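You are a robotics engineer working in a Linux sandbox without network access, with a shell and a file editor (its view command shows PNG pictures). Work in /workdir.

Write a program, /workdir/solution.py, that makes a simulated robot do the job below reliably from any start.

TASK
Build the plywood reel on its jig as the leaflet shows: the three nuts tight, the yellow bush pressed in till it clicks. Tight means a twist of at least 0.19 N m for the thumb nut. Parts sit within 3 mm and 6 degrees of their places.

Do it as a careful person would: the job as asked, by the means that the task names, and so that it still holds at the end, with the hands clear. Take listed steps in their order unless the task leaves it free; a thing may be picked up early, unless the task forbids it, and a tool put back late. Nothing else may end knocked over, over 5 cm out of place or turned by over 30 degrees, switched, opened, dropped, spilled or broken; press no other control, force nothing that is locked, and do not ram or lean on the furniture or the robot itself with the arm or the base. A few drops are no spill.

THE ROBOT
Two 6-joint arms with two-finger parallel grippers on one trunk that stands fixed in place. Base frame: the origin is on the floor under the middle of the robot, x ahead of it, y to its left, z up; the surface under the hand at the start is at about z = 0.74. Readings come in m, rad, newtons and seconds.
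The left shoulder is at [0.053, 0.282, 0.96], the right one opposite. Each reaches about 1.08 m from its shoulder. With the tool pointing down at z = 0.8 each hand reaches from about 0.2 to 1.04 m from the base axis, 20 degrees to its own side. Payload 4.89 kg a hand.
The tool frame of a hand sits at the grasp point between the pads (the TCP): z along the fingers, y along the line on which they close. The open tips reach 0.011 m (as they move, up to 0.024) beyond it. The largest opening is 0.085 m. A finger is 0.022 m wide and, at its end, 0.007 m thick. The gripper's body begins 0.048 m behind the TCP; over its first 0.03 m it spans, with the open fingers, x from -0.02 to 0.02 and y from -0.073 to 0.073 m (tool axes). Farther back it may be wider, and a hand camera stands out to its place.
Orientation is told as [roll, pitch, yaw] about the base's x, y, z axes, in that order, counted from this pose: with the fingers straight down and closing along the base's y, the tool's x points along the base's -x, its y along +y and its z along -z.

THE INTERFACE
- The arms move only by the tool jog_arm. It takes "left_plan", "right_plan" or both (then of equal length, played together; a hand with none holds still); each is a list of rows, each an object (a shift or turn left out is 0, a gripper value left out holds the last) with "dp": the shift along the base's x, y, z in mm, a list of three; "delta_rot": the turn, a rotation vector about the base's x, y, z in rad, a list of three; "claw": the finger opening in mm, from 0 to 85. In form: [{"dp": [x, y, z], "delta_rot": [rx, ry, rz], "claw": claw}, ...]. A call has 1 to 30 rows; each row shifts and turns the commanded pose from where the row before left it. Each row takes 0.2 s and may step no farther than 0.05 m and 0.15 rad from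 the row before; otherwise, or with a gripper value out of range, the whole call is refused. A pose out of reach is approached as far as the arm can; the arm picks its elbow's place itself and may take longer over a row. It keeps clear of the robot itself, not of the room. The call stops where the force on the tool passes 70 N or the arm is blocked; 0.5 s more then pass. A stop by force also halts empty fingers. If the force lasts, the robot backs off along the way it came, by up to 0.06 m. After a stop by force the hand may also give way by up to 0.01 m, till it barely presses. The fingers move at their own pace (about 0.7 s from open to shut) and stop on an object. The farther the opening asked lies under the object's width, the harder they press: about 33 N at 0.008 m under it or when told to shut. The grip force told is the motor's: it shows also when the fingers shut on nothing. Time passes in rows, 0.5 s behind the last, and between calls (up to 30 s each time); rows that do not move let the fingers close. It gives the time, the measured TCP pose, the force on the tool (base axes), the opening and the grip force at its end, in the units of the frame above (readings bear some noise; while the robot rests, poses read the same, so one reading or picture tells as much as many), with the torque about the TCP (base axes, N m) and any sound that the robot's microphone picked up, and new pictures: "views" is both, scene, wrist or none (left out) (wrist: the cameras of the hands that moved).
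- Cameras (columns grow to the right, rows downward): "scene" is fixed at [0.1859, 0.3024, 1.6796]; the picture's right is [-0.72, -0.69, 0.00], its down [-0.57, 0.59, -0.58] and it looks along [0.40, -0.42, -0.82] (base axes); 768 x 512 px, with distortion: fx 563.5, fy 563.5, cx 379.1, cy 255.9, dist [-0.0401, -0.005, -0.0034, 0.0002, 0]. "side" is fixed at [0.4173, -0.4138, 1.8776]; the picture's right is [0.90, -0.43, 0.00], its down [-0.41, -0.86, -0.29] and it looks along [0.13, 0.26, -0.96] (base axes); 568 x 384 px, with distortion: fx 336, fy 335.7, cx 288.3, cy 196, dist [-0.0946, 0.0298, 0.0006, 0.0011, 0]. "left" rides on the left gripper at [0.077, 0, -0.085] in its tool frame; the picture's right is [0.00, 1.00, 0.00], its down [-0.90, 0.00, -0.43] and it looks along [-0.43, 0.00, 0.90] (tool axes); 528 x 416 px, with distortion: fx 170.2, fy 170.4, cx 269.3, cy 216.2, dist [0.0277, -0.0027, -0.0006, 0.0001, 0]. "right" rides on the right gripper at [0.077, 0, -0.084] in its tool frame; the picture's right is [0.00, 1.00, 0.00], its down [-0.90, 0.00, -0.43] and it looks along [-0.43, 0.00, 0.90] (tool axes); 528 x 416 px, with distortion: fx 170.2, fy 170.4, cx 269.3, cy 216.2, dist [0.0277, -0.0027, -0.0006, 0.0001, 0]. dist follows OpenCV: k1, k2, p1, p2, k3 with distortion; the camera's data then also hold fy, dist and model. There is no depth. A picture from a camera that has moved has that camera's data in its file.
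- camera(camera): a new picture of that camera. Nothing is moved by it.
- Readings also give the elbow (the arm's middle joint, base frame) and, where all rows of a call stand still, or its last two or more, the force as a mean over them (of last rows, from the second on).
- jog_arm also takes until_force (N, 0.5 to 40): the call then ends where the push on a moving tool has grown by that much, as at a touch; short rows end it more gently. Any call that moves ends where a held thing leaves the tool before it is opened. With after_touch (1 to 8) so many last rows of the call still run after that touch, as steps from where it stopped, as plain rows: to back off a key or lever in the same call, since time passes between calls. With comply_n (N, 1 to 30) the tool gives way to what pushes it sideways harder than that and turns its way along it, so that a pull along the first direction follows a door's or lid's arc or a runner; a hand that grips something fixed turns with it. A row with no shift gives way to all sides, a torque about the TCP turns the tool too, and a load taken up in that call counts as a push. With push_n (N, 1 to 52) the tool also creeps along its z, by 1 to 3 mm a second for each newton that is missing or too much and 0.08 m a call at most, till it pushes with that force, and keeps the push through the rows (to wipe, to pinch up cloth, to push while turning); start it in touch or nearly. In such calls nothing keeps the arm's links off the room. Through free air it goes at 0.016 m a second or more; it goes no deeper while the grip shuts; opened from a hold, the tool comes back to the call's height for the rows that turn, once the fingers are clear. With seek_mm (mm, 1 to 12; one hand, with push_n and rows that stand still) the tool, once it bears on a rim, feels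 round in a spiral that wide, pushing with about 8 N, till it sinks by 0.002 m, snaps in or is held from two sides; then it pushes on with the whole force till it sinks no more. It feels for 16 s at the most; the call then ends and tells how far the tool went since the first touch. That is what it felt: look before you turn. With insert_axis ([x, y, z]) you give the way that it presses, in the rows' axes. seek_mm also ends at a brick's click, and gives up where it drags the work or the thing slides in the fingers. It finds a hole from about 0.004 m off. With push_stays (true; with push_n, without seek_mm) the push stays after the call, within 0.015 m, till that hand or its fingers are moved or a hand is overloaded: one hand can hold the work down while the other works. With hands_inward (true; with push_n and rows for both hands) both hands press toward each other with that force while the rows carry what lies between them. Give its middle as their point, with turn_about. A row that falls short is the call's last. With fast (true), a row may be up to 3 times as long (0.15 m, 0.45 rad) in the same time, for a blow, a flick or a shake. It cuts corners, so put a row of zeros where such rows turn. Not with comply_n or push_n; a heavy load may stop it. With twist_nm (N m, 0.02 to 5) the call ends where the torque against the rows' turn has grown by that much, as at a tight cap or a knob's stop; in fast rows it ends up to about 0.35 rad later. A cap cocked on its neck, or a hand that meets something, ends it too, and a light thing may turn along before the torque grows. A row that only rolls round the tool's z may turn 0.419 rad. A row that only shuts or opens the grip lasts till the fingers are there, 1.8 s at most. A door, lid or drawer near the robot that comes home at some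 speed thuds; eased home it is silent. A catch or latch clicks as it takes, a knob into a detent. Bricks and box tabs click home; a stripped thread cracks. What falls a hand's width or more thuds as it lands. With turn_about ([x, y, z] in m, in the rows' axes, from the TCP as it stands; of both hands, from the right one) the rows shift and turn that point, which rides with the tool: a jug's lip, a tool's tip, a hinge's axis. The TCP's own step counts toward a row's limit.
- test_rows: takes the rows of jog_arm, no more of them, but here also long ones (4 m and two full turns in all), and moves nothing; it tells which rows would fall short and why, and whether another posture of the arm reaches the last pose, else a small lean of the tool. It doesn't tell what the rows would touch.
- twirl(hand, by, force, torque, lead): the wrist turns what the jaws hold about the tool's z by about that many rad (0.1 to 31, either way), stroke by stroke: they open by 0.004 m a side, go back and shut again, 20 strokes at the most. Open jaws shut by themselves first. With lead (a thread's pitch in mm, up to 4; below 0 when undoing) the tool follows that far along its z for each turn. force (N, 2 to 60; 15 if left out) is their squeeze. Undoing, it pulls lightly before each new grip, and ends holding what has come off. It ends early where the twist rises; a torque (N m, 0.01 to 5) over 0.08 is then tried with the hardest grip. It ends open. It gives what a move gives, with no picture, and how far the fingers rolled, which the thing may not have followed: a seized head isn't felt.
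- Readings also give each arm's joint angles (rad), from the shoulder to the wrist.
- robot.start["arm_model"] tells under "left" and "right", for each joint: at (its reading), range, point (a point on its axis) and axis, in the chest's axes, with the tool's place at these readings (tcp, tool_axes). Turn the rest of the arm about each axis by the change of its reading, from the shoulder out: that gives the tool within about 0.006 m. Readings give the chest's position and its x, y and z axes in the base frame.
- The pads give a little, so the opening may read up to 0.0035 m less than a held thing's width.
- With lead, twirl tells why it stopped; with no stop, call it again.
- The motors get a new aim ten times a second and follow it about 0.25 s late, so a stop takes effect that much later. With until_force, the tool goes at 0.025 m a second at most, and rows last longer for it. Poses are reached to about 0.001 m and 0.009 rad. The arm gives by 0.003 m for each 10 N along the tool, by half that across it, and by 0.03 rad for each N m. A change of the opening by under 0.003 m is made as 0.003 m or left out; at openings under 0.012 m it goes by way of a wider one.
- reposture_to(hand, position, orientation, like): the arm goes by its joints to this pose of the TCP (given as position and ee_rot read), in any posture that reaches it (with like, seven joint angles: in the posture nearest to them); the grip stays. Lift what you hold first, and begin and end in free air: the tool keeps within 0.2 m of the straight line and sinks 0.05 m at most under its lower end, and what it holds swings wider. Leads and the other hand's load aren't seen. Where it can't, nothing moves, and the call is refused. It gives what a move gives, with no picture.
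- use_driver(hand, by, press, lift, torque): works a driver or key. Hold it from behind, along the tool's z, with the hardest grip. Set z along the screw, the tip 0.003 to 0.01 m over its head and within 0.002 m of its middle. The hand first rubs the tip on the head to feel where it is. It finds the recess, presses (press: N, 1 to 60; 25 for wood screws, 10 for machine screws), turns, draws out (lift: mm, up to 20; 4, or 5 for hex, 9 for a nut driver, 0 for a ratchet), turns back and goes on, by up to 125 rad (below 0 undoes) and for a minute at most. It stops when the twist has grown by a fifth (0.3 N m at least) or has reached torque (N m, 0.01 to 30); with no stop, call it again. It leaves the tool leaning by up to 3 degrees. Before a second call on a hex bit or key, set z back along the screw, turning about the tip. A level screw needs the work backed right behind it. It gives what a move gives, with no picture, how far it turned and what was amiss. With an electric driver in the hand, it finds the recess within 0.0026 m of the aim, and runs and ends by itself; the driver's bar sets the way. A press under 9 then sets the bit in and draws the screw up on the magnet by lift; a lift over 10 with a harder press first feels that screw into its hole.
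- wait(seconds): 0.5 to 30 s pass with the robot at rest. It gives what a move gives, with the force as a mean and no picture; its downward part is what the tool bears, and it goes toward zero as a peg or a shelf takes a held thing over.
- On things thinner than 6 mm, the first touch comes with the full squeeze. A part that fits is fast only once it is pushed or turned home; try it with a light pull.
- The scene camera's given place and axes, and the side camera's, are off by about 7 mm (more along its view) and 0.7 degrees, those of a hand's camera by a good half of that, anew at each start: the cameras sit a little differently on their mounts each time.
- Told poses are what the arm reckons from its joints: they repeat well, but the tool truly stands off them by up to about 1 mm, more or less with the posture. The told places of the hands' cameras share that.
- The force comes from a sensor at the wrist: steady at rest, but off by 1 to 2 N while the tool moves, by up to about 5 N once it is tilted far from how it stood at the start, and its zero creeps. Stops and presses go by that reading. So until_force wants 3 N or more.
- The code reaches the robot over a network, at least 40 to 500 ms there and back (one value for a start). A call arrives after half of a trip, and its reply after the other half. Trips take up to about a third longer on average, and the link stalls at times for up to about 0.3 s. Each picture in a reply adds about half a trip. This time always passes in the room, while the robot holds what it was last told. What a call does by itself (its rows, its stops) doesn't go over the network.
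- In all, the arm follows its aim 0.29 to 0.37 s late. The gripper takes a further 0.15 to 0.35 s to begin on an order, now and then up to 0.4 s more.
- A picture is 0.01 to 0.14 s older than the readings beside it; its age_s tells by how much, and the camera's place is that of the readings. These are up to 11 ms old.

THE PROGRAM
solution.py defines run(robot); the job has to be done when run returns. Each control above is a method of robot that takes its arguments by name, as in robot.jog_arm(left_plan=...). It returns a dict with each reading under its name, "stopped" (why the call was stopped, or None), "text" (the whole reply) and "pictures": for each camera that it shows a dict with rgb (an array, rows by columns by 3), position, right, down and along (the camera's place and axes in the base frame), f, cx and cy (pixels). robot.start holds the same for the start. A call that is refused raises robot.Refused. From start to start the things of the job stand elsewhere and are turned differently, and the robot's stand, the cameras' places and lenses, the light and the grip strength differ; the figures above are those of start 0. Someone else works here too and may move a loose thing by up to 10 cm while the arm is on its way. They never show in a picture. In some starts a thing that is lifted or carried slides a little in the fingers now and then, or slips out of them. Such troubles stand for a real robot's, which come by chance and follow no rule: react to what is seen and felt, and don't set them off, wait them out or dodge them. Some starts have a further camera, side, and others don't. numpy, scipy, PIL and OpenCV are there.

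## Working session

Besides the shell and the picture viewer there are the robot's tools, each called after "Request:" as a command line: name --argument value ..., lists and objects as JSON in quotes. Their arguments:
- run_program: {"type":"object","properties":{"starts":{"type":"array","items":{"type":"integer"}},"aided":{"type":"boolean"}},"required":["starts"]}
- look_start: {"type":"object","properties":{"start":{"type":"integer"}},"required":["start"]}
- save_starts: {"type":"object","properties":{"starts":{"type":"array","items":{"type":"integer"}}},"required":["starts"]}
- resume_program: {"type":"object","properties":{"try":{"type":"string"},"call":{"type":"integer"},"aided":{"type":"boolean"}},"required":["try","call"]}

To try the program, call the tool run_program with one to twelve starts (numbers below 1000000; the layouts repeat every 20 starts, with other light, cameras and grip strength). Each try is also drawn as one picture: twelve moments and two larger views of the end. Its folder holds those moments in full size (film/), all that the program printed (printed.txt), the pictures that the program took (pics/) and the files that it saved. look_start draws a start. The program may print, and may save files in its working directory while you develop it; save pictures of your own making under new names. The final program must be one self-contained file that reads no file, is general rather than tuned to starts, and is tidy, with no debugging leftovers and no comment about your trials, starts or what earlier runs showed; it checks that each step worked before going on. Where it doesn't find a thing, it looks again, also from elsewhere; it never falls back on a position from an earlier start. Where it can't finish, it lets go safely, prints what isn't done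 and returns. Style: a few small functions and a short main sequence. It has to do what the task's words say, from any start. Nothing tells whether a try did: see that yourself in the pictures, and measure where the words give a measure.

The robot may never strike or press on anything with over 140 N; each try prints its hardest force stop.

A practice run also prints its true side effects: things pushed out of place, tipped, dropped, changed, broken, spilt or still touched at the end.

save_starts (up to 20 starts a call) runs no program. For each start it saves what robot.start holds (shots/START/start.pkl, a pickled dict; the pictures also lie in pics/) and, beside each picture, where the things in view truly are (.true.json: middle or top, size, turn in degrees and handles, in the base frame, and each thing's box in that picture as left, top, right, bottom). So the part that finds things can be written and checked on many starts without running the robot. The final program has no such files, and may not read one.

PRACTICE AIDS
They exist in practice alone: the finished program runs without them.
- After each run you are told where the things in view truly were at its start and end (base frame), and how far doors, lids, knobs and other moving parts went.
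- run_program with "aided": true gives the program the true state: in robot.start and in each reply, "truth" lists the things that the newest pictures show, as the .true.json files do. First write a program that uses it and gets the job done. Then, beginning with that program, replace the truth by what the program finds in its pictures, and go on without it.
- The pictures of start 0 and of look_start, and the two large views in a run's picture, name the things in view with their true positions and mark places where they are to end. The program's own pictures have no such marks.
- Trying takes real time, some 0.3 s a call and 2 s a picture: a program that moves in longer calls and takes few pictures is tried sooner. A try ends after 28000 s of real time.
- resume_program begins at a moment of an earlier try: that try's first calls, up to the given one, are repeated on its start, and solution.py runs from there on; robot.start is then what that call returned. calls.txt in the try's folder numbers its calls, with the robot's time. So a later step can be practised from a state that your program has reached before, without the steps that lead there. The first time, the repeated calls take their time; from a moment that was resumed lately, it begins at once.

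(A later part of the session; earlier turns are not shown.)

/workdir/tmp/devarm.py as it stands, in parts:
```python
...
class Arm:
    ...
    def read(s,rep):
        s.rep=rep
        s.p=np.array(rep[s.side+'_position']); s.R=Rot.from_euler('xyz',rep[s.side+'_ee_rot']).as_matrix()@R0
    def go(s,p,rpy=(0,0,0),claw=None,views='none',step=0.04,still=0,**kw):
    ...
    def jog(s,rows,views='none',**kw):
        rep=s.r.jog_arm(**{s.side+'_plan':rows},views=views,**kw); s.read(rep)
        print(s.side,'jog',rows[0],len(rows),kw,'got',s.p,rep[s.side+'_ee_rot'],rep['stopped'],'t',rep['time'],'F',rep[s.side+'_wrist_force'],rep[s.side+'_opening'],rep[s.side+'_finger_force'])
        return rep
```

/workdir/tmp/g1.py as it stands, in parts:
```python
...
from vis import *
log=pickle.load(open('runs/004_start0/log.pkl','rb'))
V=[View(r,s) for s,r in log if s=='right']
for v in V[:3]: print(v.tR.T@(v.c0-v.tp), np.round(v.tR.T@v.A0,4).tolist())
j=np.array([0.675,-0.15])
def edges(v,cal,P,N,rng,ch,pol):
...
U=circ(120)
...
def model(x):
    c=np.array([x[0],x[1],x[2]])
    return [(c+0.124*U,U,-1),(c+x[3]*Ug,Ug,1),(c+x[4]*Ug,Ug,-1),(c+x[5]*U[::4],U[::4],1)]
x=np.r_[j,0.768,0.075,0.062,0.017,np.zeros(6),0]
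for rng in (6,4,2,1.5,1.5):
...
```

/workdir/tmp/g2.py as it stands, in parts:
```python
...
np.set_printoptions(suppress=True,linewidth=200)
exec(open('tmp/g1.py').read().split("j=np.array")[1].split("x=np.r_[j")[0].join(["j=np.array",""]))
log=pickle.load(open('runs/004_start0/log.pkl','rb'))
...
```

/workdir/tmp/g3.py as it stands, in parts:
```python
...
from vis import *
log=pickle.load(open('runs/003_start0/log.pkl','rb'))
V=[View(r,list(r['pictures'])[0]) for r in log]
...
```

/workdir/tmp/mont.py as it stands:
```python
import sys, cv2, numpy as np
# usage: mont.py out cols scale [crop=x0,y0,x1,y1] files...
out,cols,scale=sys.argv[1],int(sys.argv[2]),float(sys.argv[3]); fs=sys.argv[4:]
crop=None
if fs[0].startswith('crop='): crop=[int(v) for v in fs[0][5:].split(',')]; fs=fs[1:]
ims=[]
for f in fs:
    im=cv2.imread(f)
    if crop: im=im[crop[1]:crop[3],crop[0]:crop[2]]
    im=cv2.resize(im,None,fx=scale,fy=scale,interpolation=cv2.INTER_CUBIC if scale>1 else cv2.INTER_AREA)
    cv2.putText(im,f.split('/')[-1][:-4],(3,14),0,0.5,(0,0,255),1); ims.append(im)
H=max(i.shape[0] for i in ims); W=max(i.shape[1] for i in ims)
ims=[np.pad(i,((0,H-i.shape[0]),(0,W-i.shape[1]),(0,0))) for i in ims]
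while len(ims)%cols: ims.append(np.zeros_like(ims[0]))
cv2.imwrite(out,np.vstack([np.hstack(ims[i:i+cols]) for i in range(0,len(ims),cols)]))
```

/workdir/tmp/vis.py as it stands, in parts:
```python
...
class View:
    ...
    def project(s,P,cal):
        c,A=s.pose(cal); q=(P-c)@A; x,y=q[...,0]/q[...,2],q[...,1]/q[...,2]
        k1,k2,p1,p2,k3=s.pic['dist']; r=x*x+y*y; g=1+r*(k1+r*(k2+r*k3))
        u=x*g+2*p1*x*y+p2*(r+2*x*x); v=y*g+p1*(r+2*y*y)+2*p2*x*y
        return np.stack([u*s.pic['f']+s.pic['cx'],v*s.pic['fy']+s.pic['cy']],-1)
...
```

View /workdir/tmp/m.png

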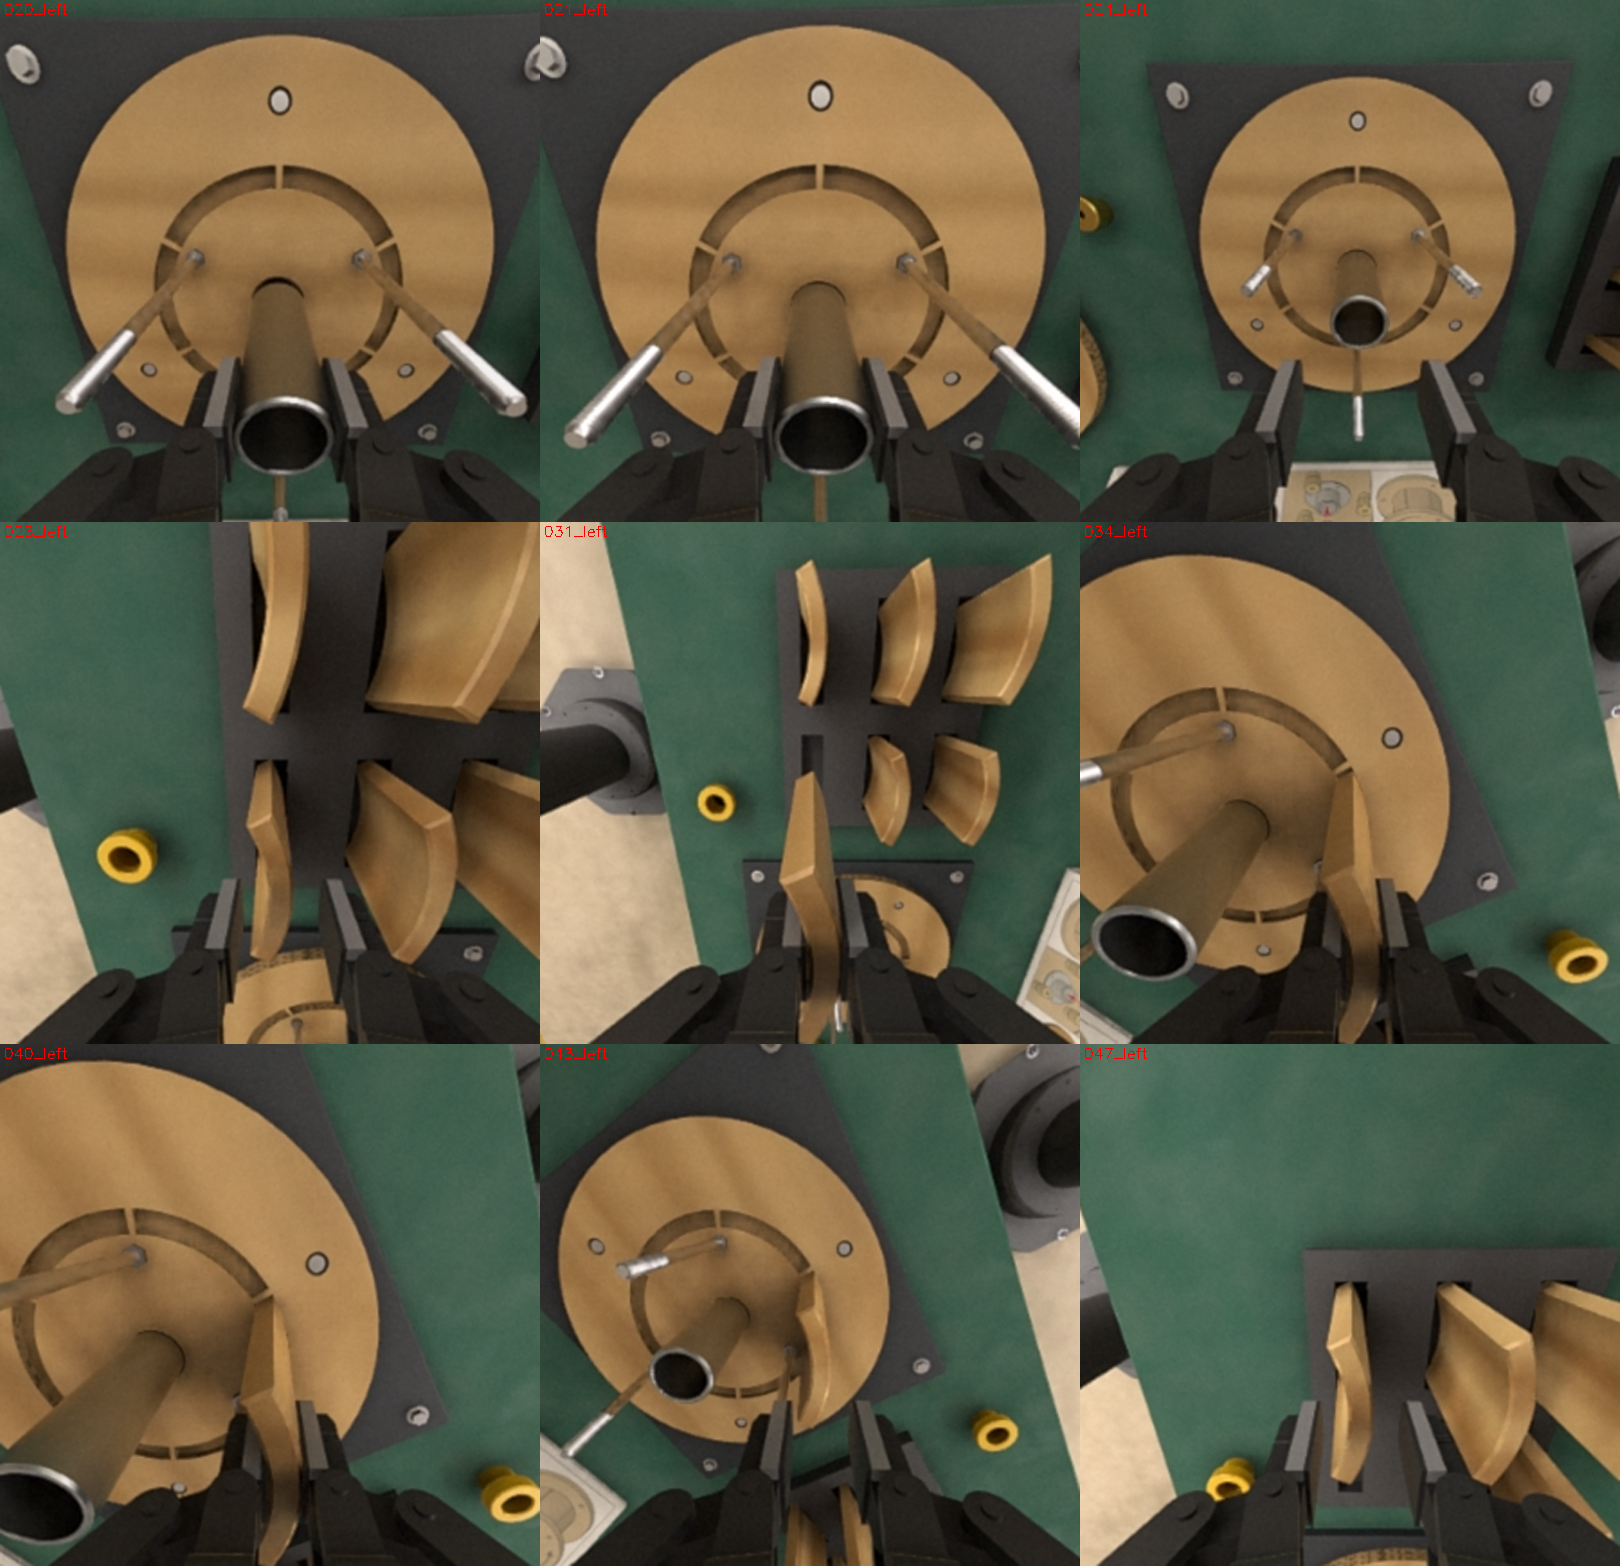

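```bash
cd /workdir; cat > tmp/g4.py <<'E'
import sys; sys.path.insert(0,'tmp')
from vis import *
np.set_printoptions(suppress=True,linewidth=200)
exec(open('tmp/g1.py').read().split("j=np.array")[1].split("x=np.r_[j")[0].join(["j=np.array",""]))
log=pickle.load(open('runs/005_start0/log.pkl','rb'))
V=[View(r,s) for s,r in log]
x=np.array([675.41,-150.09,763.92,74.89,63.91,15.63,-3.56,-0.12,10.67,-1.39,-7.21,-1.12])/1000
for n,v in enumerate(V):
    if np.linalg.norm(v.tp[:2]-j)>0.1: continue
    c=x[:3].copy()
    for rng in (3,1.5):
        obs=[]
        for k,(P,N,pol) in enumerate(model(np.r_[c,x[3:]])):
            e,m,g=edges(v,x[6:12],P,N,rng,v.rgb[...,0],pol); d=P-v.c0
            obs.append((k,(g>15)&((d*N).sum(1)*pol<0.0),e,m))
        def res1(c):
            M=model(np.r_[c,x[3:]])
            return np.concatenate([((v.project(M[k][0][ok],x[6:12])-e[ok])*m[ok]).sum(1) for k,ok,e,m in obs])
        r=least_squares(res1,c,loss='cauchy',f_scale=0.15,x_scale=0.001); c=r.x
    print(n,'tcp',v.tp,'cam',v.c0,'flange',np.round((c-x[:3])*1000,2),'cam-flange',np.round((v.c0-c)*1000,2),round(np.median(abs(r.fun)),3))
E
python3 tmp/g4.py
```

```text
0 tcp [ 0.6753 -0.1495  0.9253] cam [ 0.5982 -0.1495  1.0096] flange [-0.28 -0.15  0.13] cam-flange [-76.93   0.74 245.55] 0.071
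1 tcp [ 0.676  -0.1503  0.9254] cam [ 0.5992 -0.1502  1.0097] flange [ 0.1  -0.04 -0.08] cam-flange [-76.31  -0.07 245.86] 0.08
2 tcp [ 0.676  -0.1503  0.9253] cam [ 0.5992 -0.1502  1.0097] flange [ 0.09 -0.05 -0.01] cam-flange [-76.3   -0.06 245.79] 0.067
3 tcp [ 0.6769 -0.1497  0.9254] cam [ 0.5999 -0.1496  1.0097] flange [-0.   -0.17 -0.11] cam-flange [-75.51   0.66 245.89] 0.063
4 tcp [ 0.6768 -0.1497  0.9254] cam [ 0.5999 -0.1496  1.0097] flange [ 0.03 -0.15 -0.12] cam-flange [-75.54   0.64 245.9 ] 0.066
5 tcp [ 0.6768 -0.1497  0.9254] cam [ 0.5999 -0.1496  1.0097] flange [ 0.04 -0.13 -0.11] cam-flange [-75.55   0.62 245.89] 0.06
6 tcp [ 0.6773 -0.1503  0.9251] cam [ 0.6006 -0.1503  1.0098] flange [-0.02 -0.13 -0.07] cam-flange [-74.79  -0.08 245.95] 0.074
8 tcp [ 0.6754 -0.1501  0.8625] cam [ 0.5984 -0.1501  0.9468] flange [-0.  -0.2 -0.7] cam-flange [-77.01   0.19 183.58] 0.077
9 tcp [ 0.6754 -0.1503  0.8531] cam [ 0.5987 -0.1501  0.9377] flange [ 0.2  -0.01 -0.77] cam-flange [-76.91  -0.   174.55] 0.075
10 tcp [ 0.6754 -0.15    0.9306] cam [ 0.5986 -0.15    1.0149] flange [ 0.07 -0.1  -0.06] cam-flange [-76.88   0.19 251.04] 0.069
13 tcp [ 0.6146 -0.1154  0.8598] cam [ 0.5763 -0.1819  0.9443] flange [-0.56  0.14 -0.83] cam-flange [-98.55 -31.95 181.21] 0.097
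14 tcp [ 0.6154 -0.1157  0.8448] cam [ 0.5769 -0.1818  0.9298] flange [-0.37  0.49 -0.72] cam-flange [-98.14 -32.2  166.6 ] 0.106
15 tcp [ 0.6155 -0.1156  0.9202] cam [ 0.5771 -0.1822  1.0045] flange [-0.43  0.05 -0.43] cam-flange [-97.88 -32.16 241.01] 0.079
18 tcp [ 0.6754 -0.081   0.8597] cam [ 0.5984 -0.0807  0.9439] flange [-0.    0.8  -1.01] cam-flange [-77.01  68.59 180.99] 0.107
19 tcp [ 0.6757 -0.081   0.8529] cam [ 0.5982 -0.081   0.9371] flange [-0.05  0.67 -0.92] cam-flange [-77.16  68.42 174.1 ] 0.095
20 tcp [ 0.6752 -0.0806  0.9202] cam [ 0.5991 -0.0807  1.0055] flange [-0.1   0.37 -0.14] cam-flange [-76.21  69.02 241.72] 0.074
```

```bash
cd /workdir
cat > tmp/g5.py <<'E'
import sys; sys.path.insert(0,'tmp')
from vis import *
np.set_printoptions(suppress=True,linewidth=200)
exec(open('tmp/g1.py').read().split("j=np.array")[1].split("x=np.r_[j")[0].join(["j=np.array",""]))
log=pickle.load(open('runs/004_start0/log.pkl','rb'))+[x for i,x in enumerate(pickle.load(open('runs/005_start0/log.pkl','rb'))) if i in(0,8,9,10,13,14,15)]+[('right',r) for r in pickle.load(open('runs/003_start0/log.pkl','rb'))[:4]]
def model(x):
    c=np.array([x[0],x[1],x[2]])
    return [(c+x[13]*U,U,-1),(c+x[3]*Ug,Ug,1),(c+x[4]*Ug,Ug,-1),(c+x[5]*U[::4],U[::4],1)]
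for side in ('right','left'):
  for gam in (1,2.2):
   for fixR in (0,1):
    V=[View(r,s) for s,r in log if s==side]
    x=np.r_[j,0.763,0.075,0.064,0.016,np.zeros(6),0,0.124]
    for rng in (6,4,2,1.5):
        obs=[]
        for v in V:
            ch=(v.rgb[...,0]/255)**gam*255
            for k,(P,N,pol) in enumerate(model(x)):
                if rng>3 and k: continue
                e,m,g=edges(v,x[6:12],P,N,rng,ch,pol)
                d=P-v.c0
                ok=(g>15)&((d*N).sum(1)*pol<0.0)
                obs.append((v,k,ok,e,m))
        def res(x):
            M=model(x)
            return np.concatenate([((v.project(M[k][0][ok],x[6:12])-e[ok])*m[ok]).sum(1)-x[12]*M[k][2] for v,k,ok,e,m in obs]+[x[6:9]/0.01,x[9:12]/0.02,(x[3:6]-[.075,.062,.017])/0.01,x[12:13],(x[13:]-0.124)*(1e6 if fixR else 1)])
        r=least_squares(res,x,loss='cauchy',f_scale=0.25,x_scale=np.r_[[0.001]*12,0.1,0.001]); x=r.x
    print(side,gam,np.round(x*1000,2),round(np.median(abs(r.fun)),3),len(r.fun))
E
python3 tmp/g5.py
cat tmp/devarm.py > solution.py; cat >> solution.py <<'E'
def run(robot):
    T={}
    for t in robot.start['truth']: T.setdefault(t['name'],[]).append(np.array(t['centre']))
    L,R=Arm(robot,'left'),Arm(robot,'right')
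    j=T['lower reel flange'][0]+[0.0004,-0.0002,0]; u=T['upper reel flange'][0]
    log=[]
    def shot(a,p,rpy=(0,0,0),claw=None):
        rep=a.go(p,rpy,claw,'wrist',still=1); log.append((a.side,rep))
    def say(a): print([l for l in a.rep['text'].split('\n') if not l.startswith(('left_','right_','time','chest','left joints','right joints'))])
    def seek(a,n=12,w=3):
        rep=a.jog([{}]*2,push_n=n,seek_mm=w,views='wrist'); say(a); log.append((a.side,rep))
    R.go([0.55,-0.5,1.05])
    t=T['arbor tube'][0]
    L.go([t[0],t[1],0.95],claw=50); L.go([t[0],t[1],0.828]); L.jog([{'claw':0}]); say(L)
    L.go([t[0],t[1],1.0]); L.go([j[0],j[1],0.99]); shot(L,[j[0],j[1],0.854])
    seek(L)
    L.jog([{'claw':45}]); shot(L,[j[0],j[1],0.93])
    L.go([j[0],j[1],0.99])
    S=sorted(T['barrel stave'],key=lambda s:(s[0],s[1]))
    for s,th in zip(S,(-90,-30,-150,30,150,90)):
        th=np.radians(th); y0=-np.pi/2*np.sign(th)
        g=s+[0.0033,0,0]
        L.go([g[0],g[1],0.93],(0,0,y0),claw=30); L.go([g[0],g[1],0.835],(0,0,y0)); L.jog([{'claw':0}]); say(L)
        rep=L.jog([{'dp':[0,0,25]}]*6,views='wrist'); log.append(('left',rep))
        q=j[:2]+0.0689*np.array([np.cos(th),np.sin(th)])
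        L.go([q[0]-0.06,q[1]+0.06,0.985],(0,0,y0+th))
        far=np.linalg.norm(q-[0.06,0.42])>0.87
        if far:
            d=(q-[0.06,0.42])/np.linalg.norm(q-[0.06,0.42])
            for z,a in ((0.99,0.2),(0.92,0.1)):
                rr=(Rot.from_rotvec(-a*np.cross([0,0,1],[*d,0]))*Rot.from_euler('z',y0+th)).as_euler('xyz')
                L.go([*(q-d*0.09*np.sin(a)),z],rr); say(L)
        else: L.go([*q,0.985],(0,0,y0+th))
        shot(L,[*q,0.856],(0,0,y0+th)); say(L)
        seek(L)
        L.jog([{'claw':22}]); shot(L,[*q,0.885],(0,0,y0+th))
        L.go([*(q+[-0.015,0.015]),0.92],(0,0,y0+th))
        L.go([*(q+[-0.05,0.05]),0.96],(0,0,y0+th))
    shot(L,[j[0],j[1],0.93])
    L.go([0.5,0.4,1.05])
    pickle.dump(log,open('log.pkl','wb'))
E
```

```text
right 1 [ 674.19 -150.31  762.05   76.17   64.77   16.19   -0.3     0.81   -1.02   -4.12    3.56   -2.58  101.5   125.85] 0.105 2575
right 1 [ 674.22 -150.31  761.5    76.     63.37   16.65   -0.23    0.37    1.56   -4.73    3.32   -2.36  685.21  124.  ] 0.111 2568
right 2.2 [ 674.15 -150.31  762.11   76.03   64.97   16.33   -0.23    0.72   -1.08   -4.39    3.32   -2.53 -126.05  125.83] 0.104 2577
right 2.2 [ 674.18 -150.3   761.58   75.85   63.59   16.81   -0.14    0.25    1.51   -5.11    3.03   -2.37  438.68  124.  ] 0.11 2569
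left 1 [ 675.41 -150.11  763.3    75.69   64.1    16.42   -3.55   -0.15    9.03   -2.28   -7.04   -2.51  278.28  124.71] 0.12 2888
left 1 [ 675.37 -150.11  762.97   75.71   63.51   16.68   -3.64   -0.14    9.86   -2.1    -6.72   -2.89  606.37  124.  ] 0.124 2885
left 2.2 [ 675.36 -150.1   763.35   75.56   64.26   16.49   -3.52   -0.18    9.03   -2.44   -7.07   -2.74   44.61  124.63] 0.117 2861
left 2.2 [ 675.32 -150.1   763.05   75.56   63.74   16.73   -3.58   -0.19    9.78   -2.31   -6.86   -3.05  332.65  124.  ] 0.123 2861
```

Request:
run_program --starts '[0]' --aided true

```text
start 0: the program ran to its end; ended at 260 s after 87 calls; force stops 0; side effects: none; picture: runs/006_start0/film.png
truly, at the start (base frame, m): barrel stave middle [0.623, 0.195, 0.796], turned 0.0 degrees; barrel stave middle [0.623, 0.095, 0.796], turned 0.0 degrees; barrel stave middle [0.685, 0.195, 0.796], turned 0.0 degrees; barrel stave middle [0.685, 0.095, 0.796], turned 0.0 degrees; barrel stave middle [0.747, 0.195, 0.796], turned 0.0 degrees; barrel stave middle [0.747, 0.095, 0.796], turned 0.0 degrees; arbor tube middle [0.518, 0.24, 0.79], turned 137.0 degrees; upper reel flange middle [0.763, -0.527, 0.759], turned -179.0 degrees; thumb nut middle [0.562, -0.368, 0.75], turned 157.0 degrees; thumb nut middle [0.633, -0.359, 0.75], turned -23.0 degrees; thumb nut middle [0.502, -0.405, 0.75], turned -139.0 degrees; arbor bush middle [0.525, 0.066, 0.752], turned -97.0 degrees; lower reel flange middle [0.675, -0.15, 0.818], turned -90.0 degrees
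truly, at the end (base frame, m): barrel stave middle [0.732, -0.183, 0.806], turned -29.0 degrees; barrel stave middle [0.675, -0.217, 0.806], turned -89.0 degrees; barrel stave middle [0.731, -0.117, 0.806], turned 30.0 degrees; barrel stave middle [0.618, -0.184, 0.806], turned -150.0 degrees; barrel stave middle [0.674, -0.084, 0.806], turned 91.0 degrees; barrel stave middle [0.522, 0.049, 0.752], turned 109.0 degrees; arbor tube middle [0.675, -0.15, 0.806], turned 139.0 degrees; upper reel flange middle [0.763, -0.527, 0.759], turned -179.0 degrees; thumb nut middle [0.562, -0.368, 0.75], turned 157.0 degrees; thumb nut middle [0.633, -0.359, 0.75], turned -23.0 degrees; thumb nut middle [0.502, -0.405, 0.75], turned -139.0 degrees; arbor bush middle [0.496, 0.092, 0.757], turned -33.0 degrees
115, 0.005, 1.051] None t 211.0 F [-0.1, -0.6, 2.8] 0.0223 0.0
left aim [ 0.6157 -0.1158  0.885 ] [0.    0.    1.047] got [ 0.616  -0.1156  0.8834] [0.003, 0.004, 1.051] None t 212.6 F [-0.3, -0.3, -0.7] 0.022 0.1
left aim [ 0.6007 -0.1008  0.92  ] [0.    0.    1.047] got [ 0.6007 -0.1013  0.92  ] [-0.004, -0.004, 1.042] None t 213.8 F [-0.6, 0.1, -0.3] 0.022 0.1
left aim [ 0.5657 -0.0658  0.96  ] [0.    0.    1.047] got [ 0.5653 -0.0655  0.9595] [0.0, 0.002, 1.047] None t 214.9 F [-0.8, 0.0, -0.3] 0.022 0.0
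left aim [0.7503 0.195  0.93  ] [ 0.     0.    -1.571] got [0.7497 0.1952 0.9295] [0.0, -0.005, -1.569] None t 219.5 F [-0.9, -0.4, 0.0] 0.0301 0.1
left aim [0.7503 0.195  0.835 ] [ 0.     0.    -1.571] got [0.7505 0.1944 0.8346] [0.005, 0.004, -1.569] None t 220.8 F [-0.2, -0.1, -0.2] 0.0301 0.1
left jog {'claw': 0} 1 {} got [0.7504 0.1944 0.8345] [0.005, 0.004, -1.569] None t 222.2 F [-0.6, -0.1, -0.2] 0.0112 32.3
[]
left jog {'dp': [0, 0, 25]} 6 {} got [0.7503 0.1944 0.9845] [0.005, 0.004, -1.569] None t 224.1 F [-0.4, -0.2, -0.3] 0.0112 33.1
left aim [ 0.6154 -0.0213  0.985 ] [0. 0. 0.] got [ 0.6159 -0.0213  0.9842] [0.0, 0.0, 0.0] None t 227.3 F [0.0, -0.2, -0.3] 0.0112 32.3
left aim [ 0.6754 -0.0813  0.985 ] [0. 0. 0.] got [ 0.6751 -0.0815  0.9857] [0.0, 0.002, 0.0] None t 228.7 F [-0.3, 0.0, -1.0] 0.0112 32.9
left aim [ 0.6754 -0.0813  0.856 ] [0. 0. 0.] got [ 0.6757 -0.0807  0.8557] [0.0, 0.0, 0.0] None t 230.4 F [-0.9, -0.4, 0.3] 0.0112 33.2
[]
left jog {} 2 {'push_n': 12, 'seek_mm': 3} got [ 0.674  -0.0805  0.8442] [-0.005, -0.01, 0.019] None t 248.6 F [4.0, -1.1, 6.4] 0.0112 32.2
['the left tool went since the first touch: [-0.0019, 0.0004, -0.0003]']
left jog {'claw': 22} 1 {} got [ 0.674  -0.0804  0.8442] [-0.005, -0.01, 0.019] None t 250.6 F [0.1, 0.0, -0.1] 0.022 0.0
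left aim [ 0.6754 -0.0813  0.885 ] [0. 0. 0.] got [ 0.673  -0.0808  0.8808] [0.005, 0.009, -0.011] None t 251.9 F [-0.4, 0.2, -0.6] 0.022 0.1
left aim [ 0.6604 -0.0663  0.92  ] [0. 0. 0.] got [ 0.6606 -0.0667  0.9192] [-0.003, 0.002, 0.0] None t 253.1 F [-0.2, 0.0, -0.5] 0.022 0.1
left aim [ 0.6254 -0.0313  0.96  ] [0. 0. 0.] got [ 0.6254 -0.0305  0.9605] [0.003, -0.005, 0.0] None t 254.3 F [-0.8, -0.4, -0.3] 0.022 0.0
left aim [ 0.6754 -0.1502  0.93  ] [0 0 0] got [ 0.675  -0.1504  0.93  ] [-0.002, 0.0, 0.0] None t 256.0 F [-0.4, 0.2, -0.2] 0.022 0.0
left aim [0.5  0.4  1.05] [0 0 0] got [0.4996 0.4002 1.0505] [-0.004, -0.002, 0.0] None t 259.8 F [-0.4, 0.0, 0.1] 0.022 0.1
```

```bash
cd /workdir; grep -n -A1 -E "seek_mm" runs/006_start0/printed.txt | cut -c1-260; grep -n -B14 -m5 "seek_mm" runs/006_start0/printed.txt | tail -32 | head -0; sed -n '/0.7503 0.095  0.835/,/seek_mm/p' runs/006_start0/printed.txt | cut -c1-230
```

```text
9:left jog {} 2 {'push_n': 12, 'seek_mm': 3} got [ 0.6752 -0.1501  0.8429] [-0.005, -0.009, 0.025] None t 31.8 F [1.8, -1.0, 6.0] 0.0316 32.6
10-['the left tool went since the first touch: [-0.0007, 0.0008, -0.0047]']
--
26:left jog {} 2 {'push_n': 12, 'seek_mm': 3} got [ 0.6749 -0.2207  0.8447] [0.004, -0.004, -0.002] None t 69.5 F [2.8, 2.8, 7.1] 0.0112 32.5
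27-['the left tool went since the first touch: [0.0, -0.0013, -0.0006]']
--
44:left jog {} 2 {'push_n': 12, 'seek_mm': 3} got [ 0.7345 -0.1864  0.8449] [0.0, -0.009, 1.07] None t 107.5 F [2.1, 4.1, 7.0] 0.0112 32.6
45-['the left tool went since the first touch: [-0.0008, -0.0015, -0.0002]']
--
59:left jog {} 2 {'push_n': 12, 'seek_mm': 3} got [ 0.6147 -0.1862  0.8446] [0.016, -0.007, -1.066] None t 146.1 F [3.7, 0.8, 6.3] 0.0112 33.1
60-['the left tool went since the first touch: [-0.0008, -0.0011, -0.0007]']
--
74:left jog {} 2 {'push_n': 12, 'seek_mm': 3} got [ 0.7345 -0.115   0.8445] [0.0, -0.011, -1.068] None t 182.6 F [1.7, -3.3, 8.6] 0.0112 32.9
75-['the left tool went since the first touch: [-0.0012, 0.0005, -0.0003]']
--
89:left jog {} 2 {'push_n': 12, 'seek_mm': 3} got [ 0.6141 -0.1159  0.7856] [-0.115, 0.005, 1.051] stopped in row 2 (left hand): it sank and bears again, or is held from two sides; the commanded pose is now the measured one t 209.4 F [-1.1, 0.3, 1.7] 0.0 25.2
90-['the left tool went since the first touch: [-0.0015, 0.0004, -0.0172]', 'stopped in row 2 (left hand): it sank and bears again, or is held from two sides; the commanded pose is now the measured one']
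--
104:left jog {} 2 {'push_n': 12, 'seek_mm': 3} got [ 0.674  -0.0805  0.8442] [-0.005, -0.01, 0.019] None t 248.6 F [4.0, -1.1, 6.4] 0.0112 32.2
105-['the left tool went since the first touch: [-0.0019, 0.0004, -0.0003]']
left aim [0.7503 0.095  0.835 ] [ 0.     0.    -1.571] got [0.7501 0.0946 0.8355] [0.002, 0.002, -1.576] None t 190.9 F [-0.4, 0.2, -0.7] 0.0301 0.1
left jog {'claw': 0} 1 {} got [0.7502 0.0947 0.8352] [0.003, 0.002, -1.576] None t 192.3 F [-0.2, 0.2, -0.8] 0.0112 32.3
[]
left jog {'dp': [0, 0, 25]} 6 {} got [0.75   0.0946 0.9854] [0.002, 0.002, -1.576] None t 194.2 F [-0.6, 0.2, -0.9] 0.0112 32.4
left aim [ 0.5557 -0.0558  0.985 ] [0.    0.    1.047] got [ 0.6251 -0.0024  0.9852] [0.0, 0.004, 0.127] stopped in row 13 (left hand): the held thing left the tool; the commanded pose is now the measured one t 197.6 F [-0.8, 0.2,
left aim [ 0.6157 -0.1158  0.985 ] [0.    0.    1.047] got [ 0.6163 -0.1156  0.9856] [0.002, -0.002, 1.042] None t 199.7 F [-0.8, 0.0, 0.2] 0.0 25.1
left aim [ 0.6157 -0.1158  0.856 ] [0.    0.    1.047] got [ 0.616  -0.1155  0.8554] [-0.002, 0.002, 1.051] None t 201.5 F [0.0, -0.1, 0.6] 0.0 24.8
[]
left jog {} 2 {'push_n': 12, 'seek_mm': 3} got [ 0.6141 -0.1159  0.7856] [-0.115, 0.005, 1.051] stopped in row 2 (left hand): it sank and bears again, or is held from two sides; the commanded pose is now the measured one t 209.4 F
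```

View /workdir/runs/006_start0/film.png

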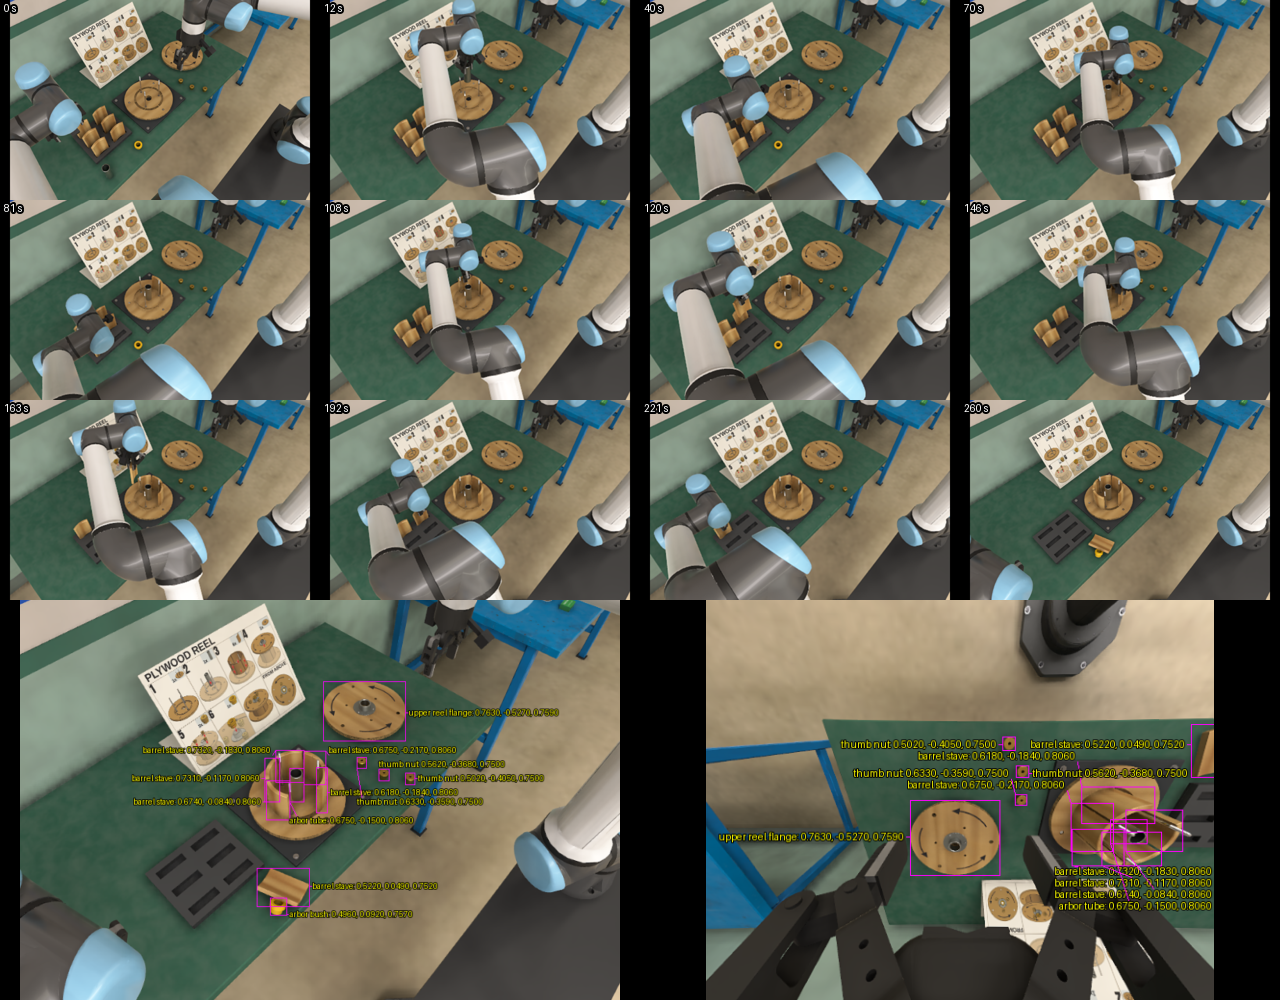

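```bash
cd /workdir
cat tmp/devarm.py > solution.py; cat >> solution.py <<'E'
def run(robot):
    L,R=Arm(robot,'left'),Arm(robot,'right')
    j=np.array([0.6745,-0.1502]); u=np.array([0.763,-0.527])
    log=[]
    def shot(a,p,rpy=(0,0,0),claw=None):
        rep=a.go(p,rpy,claw,'wrist',still=1); log.append((a.side,rep))
    def say(a): print([l for l in a.rep['text'].split('\n') if not l.startswith(('left_','right_','time','chest','left joints','right joints'))])
    def seek(a,n=12,w=3):
        rep=a.jog([{}]*2,push_n=n,seek_mm=w,views='wrist'); say(a); log.append((a.side,rep))
    def touch(a,mm,f=8):
        rep=a.jog([{'dp':[0,0,-2]}]*int(mm/2),until_force=f,views='wrist'); say(a); log.append((a.side,rep))
    shot(R,[*u,1.05]); shot(R,[*u,0.9],claw=50); shot(R,[*u,0.781]); R.jog([{'claw':0}])
    shot(R,[*u,0.93])
    yaw=np.radians(-31)   # holes at 31,151,271 -> 0,120,240
    shot(R,[*j,0.935],(0,0,yaw))
    touch(R,20); touch(R,40); 
    seek(R,20,3)
    R.jog([{'claw':50}]); shot(R,[*j,0.98],(0,0,yaw))
    n=[0.562,-0.368]
    R.go([*n,0.98],claw=40); R.go([*n,0.769]); R.jog([{'claw':0}]); shot(R,[*n,0.93])
    s=j+0.056*np.array([np.cos(4*np.pi/3),np.sin(4*np.pi/3)])
    shot(R,[*s,0.925]); touch(R,30,5)
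    seek(R,8,3)
    for k in range(5):
        rep=robot.twirl(hand='right',by=31,force=15,torque=0.3,lead=1.0); R.read(rep); print(R.p,rep['right_ee_rot'],rep['time'],rep['right_moment'],rep['stopped']); say(R)
        log.append(('right',robot.camera(camera='right')))
        if rep['stopped']: break
    print(rep['text'])
    shot(R,[*s,0.96])
    pickle.dump(log,open('log.pkl','wb'))
E
```

```text
(no output)
```

Request:
resume_program --try "runs/006_start0" --call 87 --aided true

```text
start 0: the program ran to its end; ended at 359 s after 21 calls; force stops 0; side effects: dm base was pushed out of place; dm base is still touched; picture: runs/007_start0/film.png
truly, at the start (base frame, m): barrel stave middle [0.623, 0.195, 0.796], turned 0.0 degrees; barrel stave middle [0.623, 0.095, 0.796], turned 0.0 degrees; barrel stave middle [0.685, 0.195, 0.796], turned 0.0 degrees; barrel stave middle [0.685, 0.095, 0.796], turned 0.0 degrees; barrel stave middle [0.747, 0.195, 0.796], turned 0.0 degrees; barrel stave middle [0.747, 0.095, 0.796], turned 0.0 degrees; arbor tube middle [0.518, 0.24, 0.79], turned 137.0 degrees; upper reel flange middle [0.763, -0.527, 0.759], turned -179.0 degrees; thumb nut middle [0.562, -0.368, 0.75], turned 157.0 degrees; thumb nut middle [0.633, -0.359, 0.75], turned -23.0 degrees; thumb nut middle [0.502, -0.405, 0.75], turned -139.0 degrees; arbor bush middle [0.525, 0.066, 0.752], turned -97.0 degrees; lower reel flange middle [0.675, -0.15, 0.818], turned -90.0 degrees
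truly, at the end (base frame, m): barrel stave middle [0.711, -0.238, 0.836], turned -66.0 degrees; barrel stave middle [0.637, -0.245, 0.869], turned -120.0 degrees; barrel stave middle [0.74, -0.164, 0.819], turned 4.0 degrees; barrel stave middle [0.611, -0.176, 0.878], turned -177.0 degrees; barrel stave middle [0.662, -0.014, 0.78], turned -111.0 degrees; barrel stave middle [0.522, 0.049, 0.752], turned 109.0 degrees; arbor tube middle [0.67, -0.17, 0.851], turned 108.0 degrees; upper reel flange middle [0.705, -0.539, 0.759], turned -179.0 degrees; thumb nut middle [0.693, -0.213, 0.811], turned -27.0 degrees; thumb nut middle [0.633, -0.359, 0.75], turned -23.0 degrees; thumb nut middle [0.502, -0.405, 0.75], turned -139.0 degrees; arbor bush middle [0.496, 0.092, 0.757], turned -33.0 degrees; lower reel flange middle [0.672, -0.171, 0.863], turned -113.0 degrees; leaflet middle [1.021, -0.23, 0.873], turned -88.0 degrees
 0.562 -0.368  0.98 ] [0 0 0] got [ 0.5619 -0.3682  0.9795] [0.007, -0.002, 0.003] None t 307.9 F [-0.3, -0.3, -0.1] 0.0397 0.1
right aim [ 0.562 -0.368  0.769] [0 0 0] got [ 0.5619 -0.3681  0.7685] [-0.002, 0.0, -0.005] None t 309.8 F [1.2, -0.3, 1.3] 0.0397 0.0
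right jog {'claw': 0} 1 {} got [ 0.5616 -0.368   0.7687] [-0.002, 0.0, -0.005] None t 311.4 F [0.7, 0.5, 1.2] 0.0248 33.0
right aim [ 0.562 -0.368  0.93 ] [0 0 0] got [ 0.5621 -0.3684  0.93  ] [-0.002, 0.0, 0.002] None t 313.3 F [0.7, 0.1, -0.3] 0.0248 32.1
right aim [ 0.6465 -0.1987  0.925 ] [0 0 0] got [ 0.6465 -0.1983  0.9248] [-0.002, 0.0, 0.002] None t 315.3 F [-0.1, -0.4, 0.3] 0.0248 32.8
right jog {'dp': [0, 0, -2]} 15 {'until_force': 5} got [ 0.6466 -0.1985  0.9209] [-0.002, 0.0, 0.002] stopped in row 6 (right hand): the force on the tool changed by as much as was asked; the commanded pose now lies on the row's line, as far along as the tool got t 317.1 F [0.7, 0.5, 1.2] 0.0248 33.1
["stopped in row 6 (right hand): the force on the tool changed by as much as was asked; the commanded pose now lies on the row's line, as far along as the tool got"]
right jog {} 2 {'push_n': 8, 'seek_mm': 3} got [ 0.6456 -0.196   0.9208] [0.002, 0.002, -0.007] None t 334.4 F [-2.2, 0.4, 8.1] 0.0248 32.6
['the right tool went since the first touch: [-0.0009, 0.0026, 0.0]']
[ 0.6461 -0.1991  0.91  ] [-0.002, 0.0, 0.703] 356.3 [-0.11, -0.03, 0.02] the grip shut on nothing
['fingers rolled: 2.443', 'strokes: 2', 'stopped: the grip shut on nothing']
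time: 356.3
left_position: [0.4999, 0.4001, 1.0504]
left_ee_rot: [0.0, 0.0, 0.0]
left_wrist_force: [-0.5, -0.3, 0.0]
left_mean force: [-0.48, -0.14, 0.07]
left_moment: [0.03, -0.08, 0.0]
left_opening: 0.022
left_finger_force: 0.0
left_joint angles: [-0.264, -0.148, 0.0, 1.944, 1.798, 1.571, -0.264]
left_elbow: [0.0009, 0.3969, 1.38]
right_position: [0.6461, -0.1991, 0.91]
right_ee_rot: [-0.002, 0.0, 0.703]
right_wrist_force: [-0.3, 0.6, 1.7]
right_mean force: [-0.52, 0.74, 1.65]
right_moment: [-0.11, -0.03, 0.02]
right_opening: 0.0056
right_finger_force: 31.9
right_joint angles: [0.145, 0.417, 0.0, 1.679, 2.098, 1.573, -0.559]
right_elbow: [0.2291, -0.3877, 1.3489]
chest position: [-0.0001, 0.0, 0.9602]
chest axes: [[1.0, 0.0, 0.0], [0.0, 1.0, 0.0], [0.0, 0.0, 1.0]]
fingers rolled: 2.443
strokes: 2
stopped: the grip shut on nothing
right aim [ 0.6465 -0.1987  0.96  ] [0 0 0] got [ 0.6465 -0.1987  0.9593] [-0.002, 0.0, 0.003] None t 358.6 F [0.1, -0.5, -6.9] 0.0056 31.2
```

```bash
cd /workdir; head -16 runs/007_start0/printed.txt | cut -c1-200; P=runs/007_start0/pics; python3 tmp/mont.py tmp/m.png 4 0.9 $(ls $P/*_right.png | tail -n 12 | head -8)
```

```text
right aim [ 0.763 -0.527  1.05 ] [0 0 0] got [ 0.7634 -0.5271  1.0499] [0.0, 0.002, 0.0] None t 262.0 F [0.0, -0.7, 0.3] 0.0853 0.0
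right aim [ 0.763 -0.527  0.9  ] [0 0 0] got [ 0.7622 -0.5268  0.9   ] [0.0, 0.0, 0.0] None t 263.8 F [0.5, 0.3, 0.8] 0.0505 0.0
right aim [ 0.763 -0.527  0.781] [0 0 0] got [ 0.7641 -0.5275  0.7814] [0.0, 0.0, 0.0] None t 265.4 F [0.3, -0.4, 1.6] 0.0499 0.0
right jog {'claw': 0} 1 {} got [ 0.764  -0.5274  0.7819] [0.0, 0.0, 0.0] None t 267.3 F [-0.2, -0.1, 1.5] 0.0 24.6
right aim [ 0.763 -0.527  0.93 ] [0 0 0] got [ 0.7618 -0.5271  0.9288] [0.0, 0.0, 0.0] None t 269.1 F [0.9, 0.2, 1.2] 0.0 25.7
right aim [ 0.6745 -0.1502  0.935 ] [ 0.     0.    -0.541] got [ 0.6758 -0.1499  0.9349] [0.004, -0.004, -0.543] None t 272.1 F [0.8, -0.2, 1.4] 0.0 25.6
right jog {'dp': [0, 0, -2]} 10 {'until_force': 8} got [ 0.6758 -0.1501  0.9153] [0.004, -0.004, -0.541] None t 274.9 F [-0.3, 0.1, 0.4] 0.0 26.0
[]
right jog {'dp': [0, 0, -2]} 20 {'until_force': 8} got [ 0.676  -0.1502  0.875 ] [0.004, -0.004, -0.541] None t 279.6 F [0.4, 0.4, 1.1] 0.0 25.9
[]
right jog {} 2 {'push_n': 20, 'seek_mm': 3} got [ 0.6747 -0.1481  0.8697] [-0.004, -0.002, -0.524] None t 297.2 F [-0.7, -2.5, 9.7] 0.0 22.8
['the right tool went since the first touch: [-0.0009, 0.0022, -0.0003]']
right jog {'claw': 50} 1 {} got [ 0.6741 -0.1482  0.8707] [-0.009, 0.005, -0.524] None t 303.4 F [-3.3, -0.4, 4.8] 0.0037 0.1
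right aim [ 0.6745 -0.1502  0.98  ] [ 0.     0.    -0.541] got [ 0.6746 -0.149   0.9755] [0.007, -0.007, -0.558] None t 305.7 F [-0.1, -0.5, 0.8] 0.0496 0.1
right aim [ 0.562 -0.368  0.98 ] [0 0 0] got [ 0.5619 -0.3682  0.9795] [0.007, -0.002, 0.003] None t 307.9 F [-0.3, -0.3, -0.1] 0.0397 0.1
right aim [ 0.562 -0.368  0.769] [0 0 0] got [ 0.5619 -0.3681  0.7685] [-0.002, 0.0, -0.005] None t 309.8 F [1.2, -0.3, 1.3] 0.0397 0.0
```

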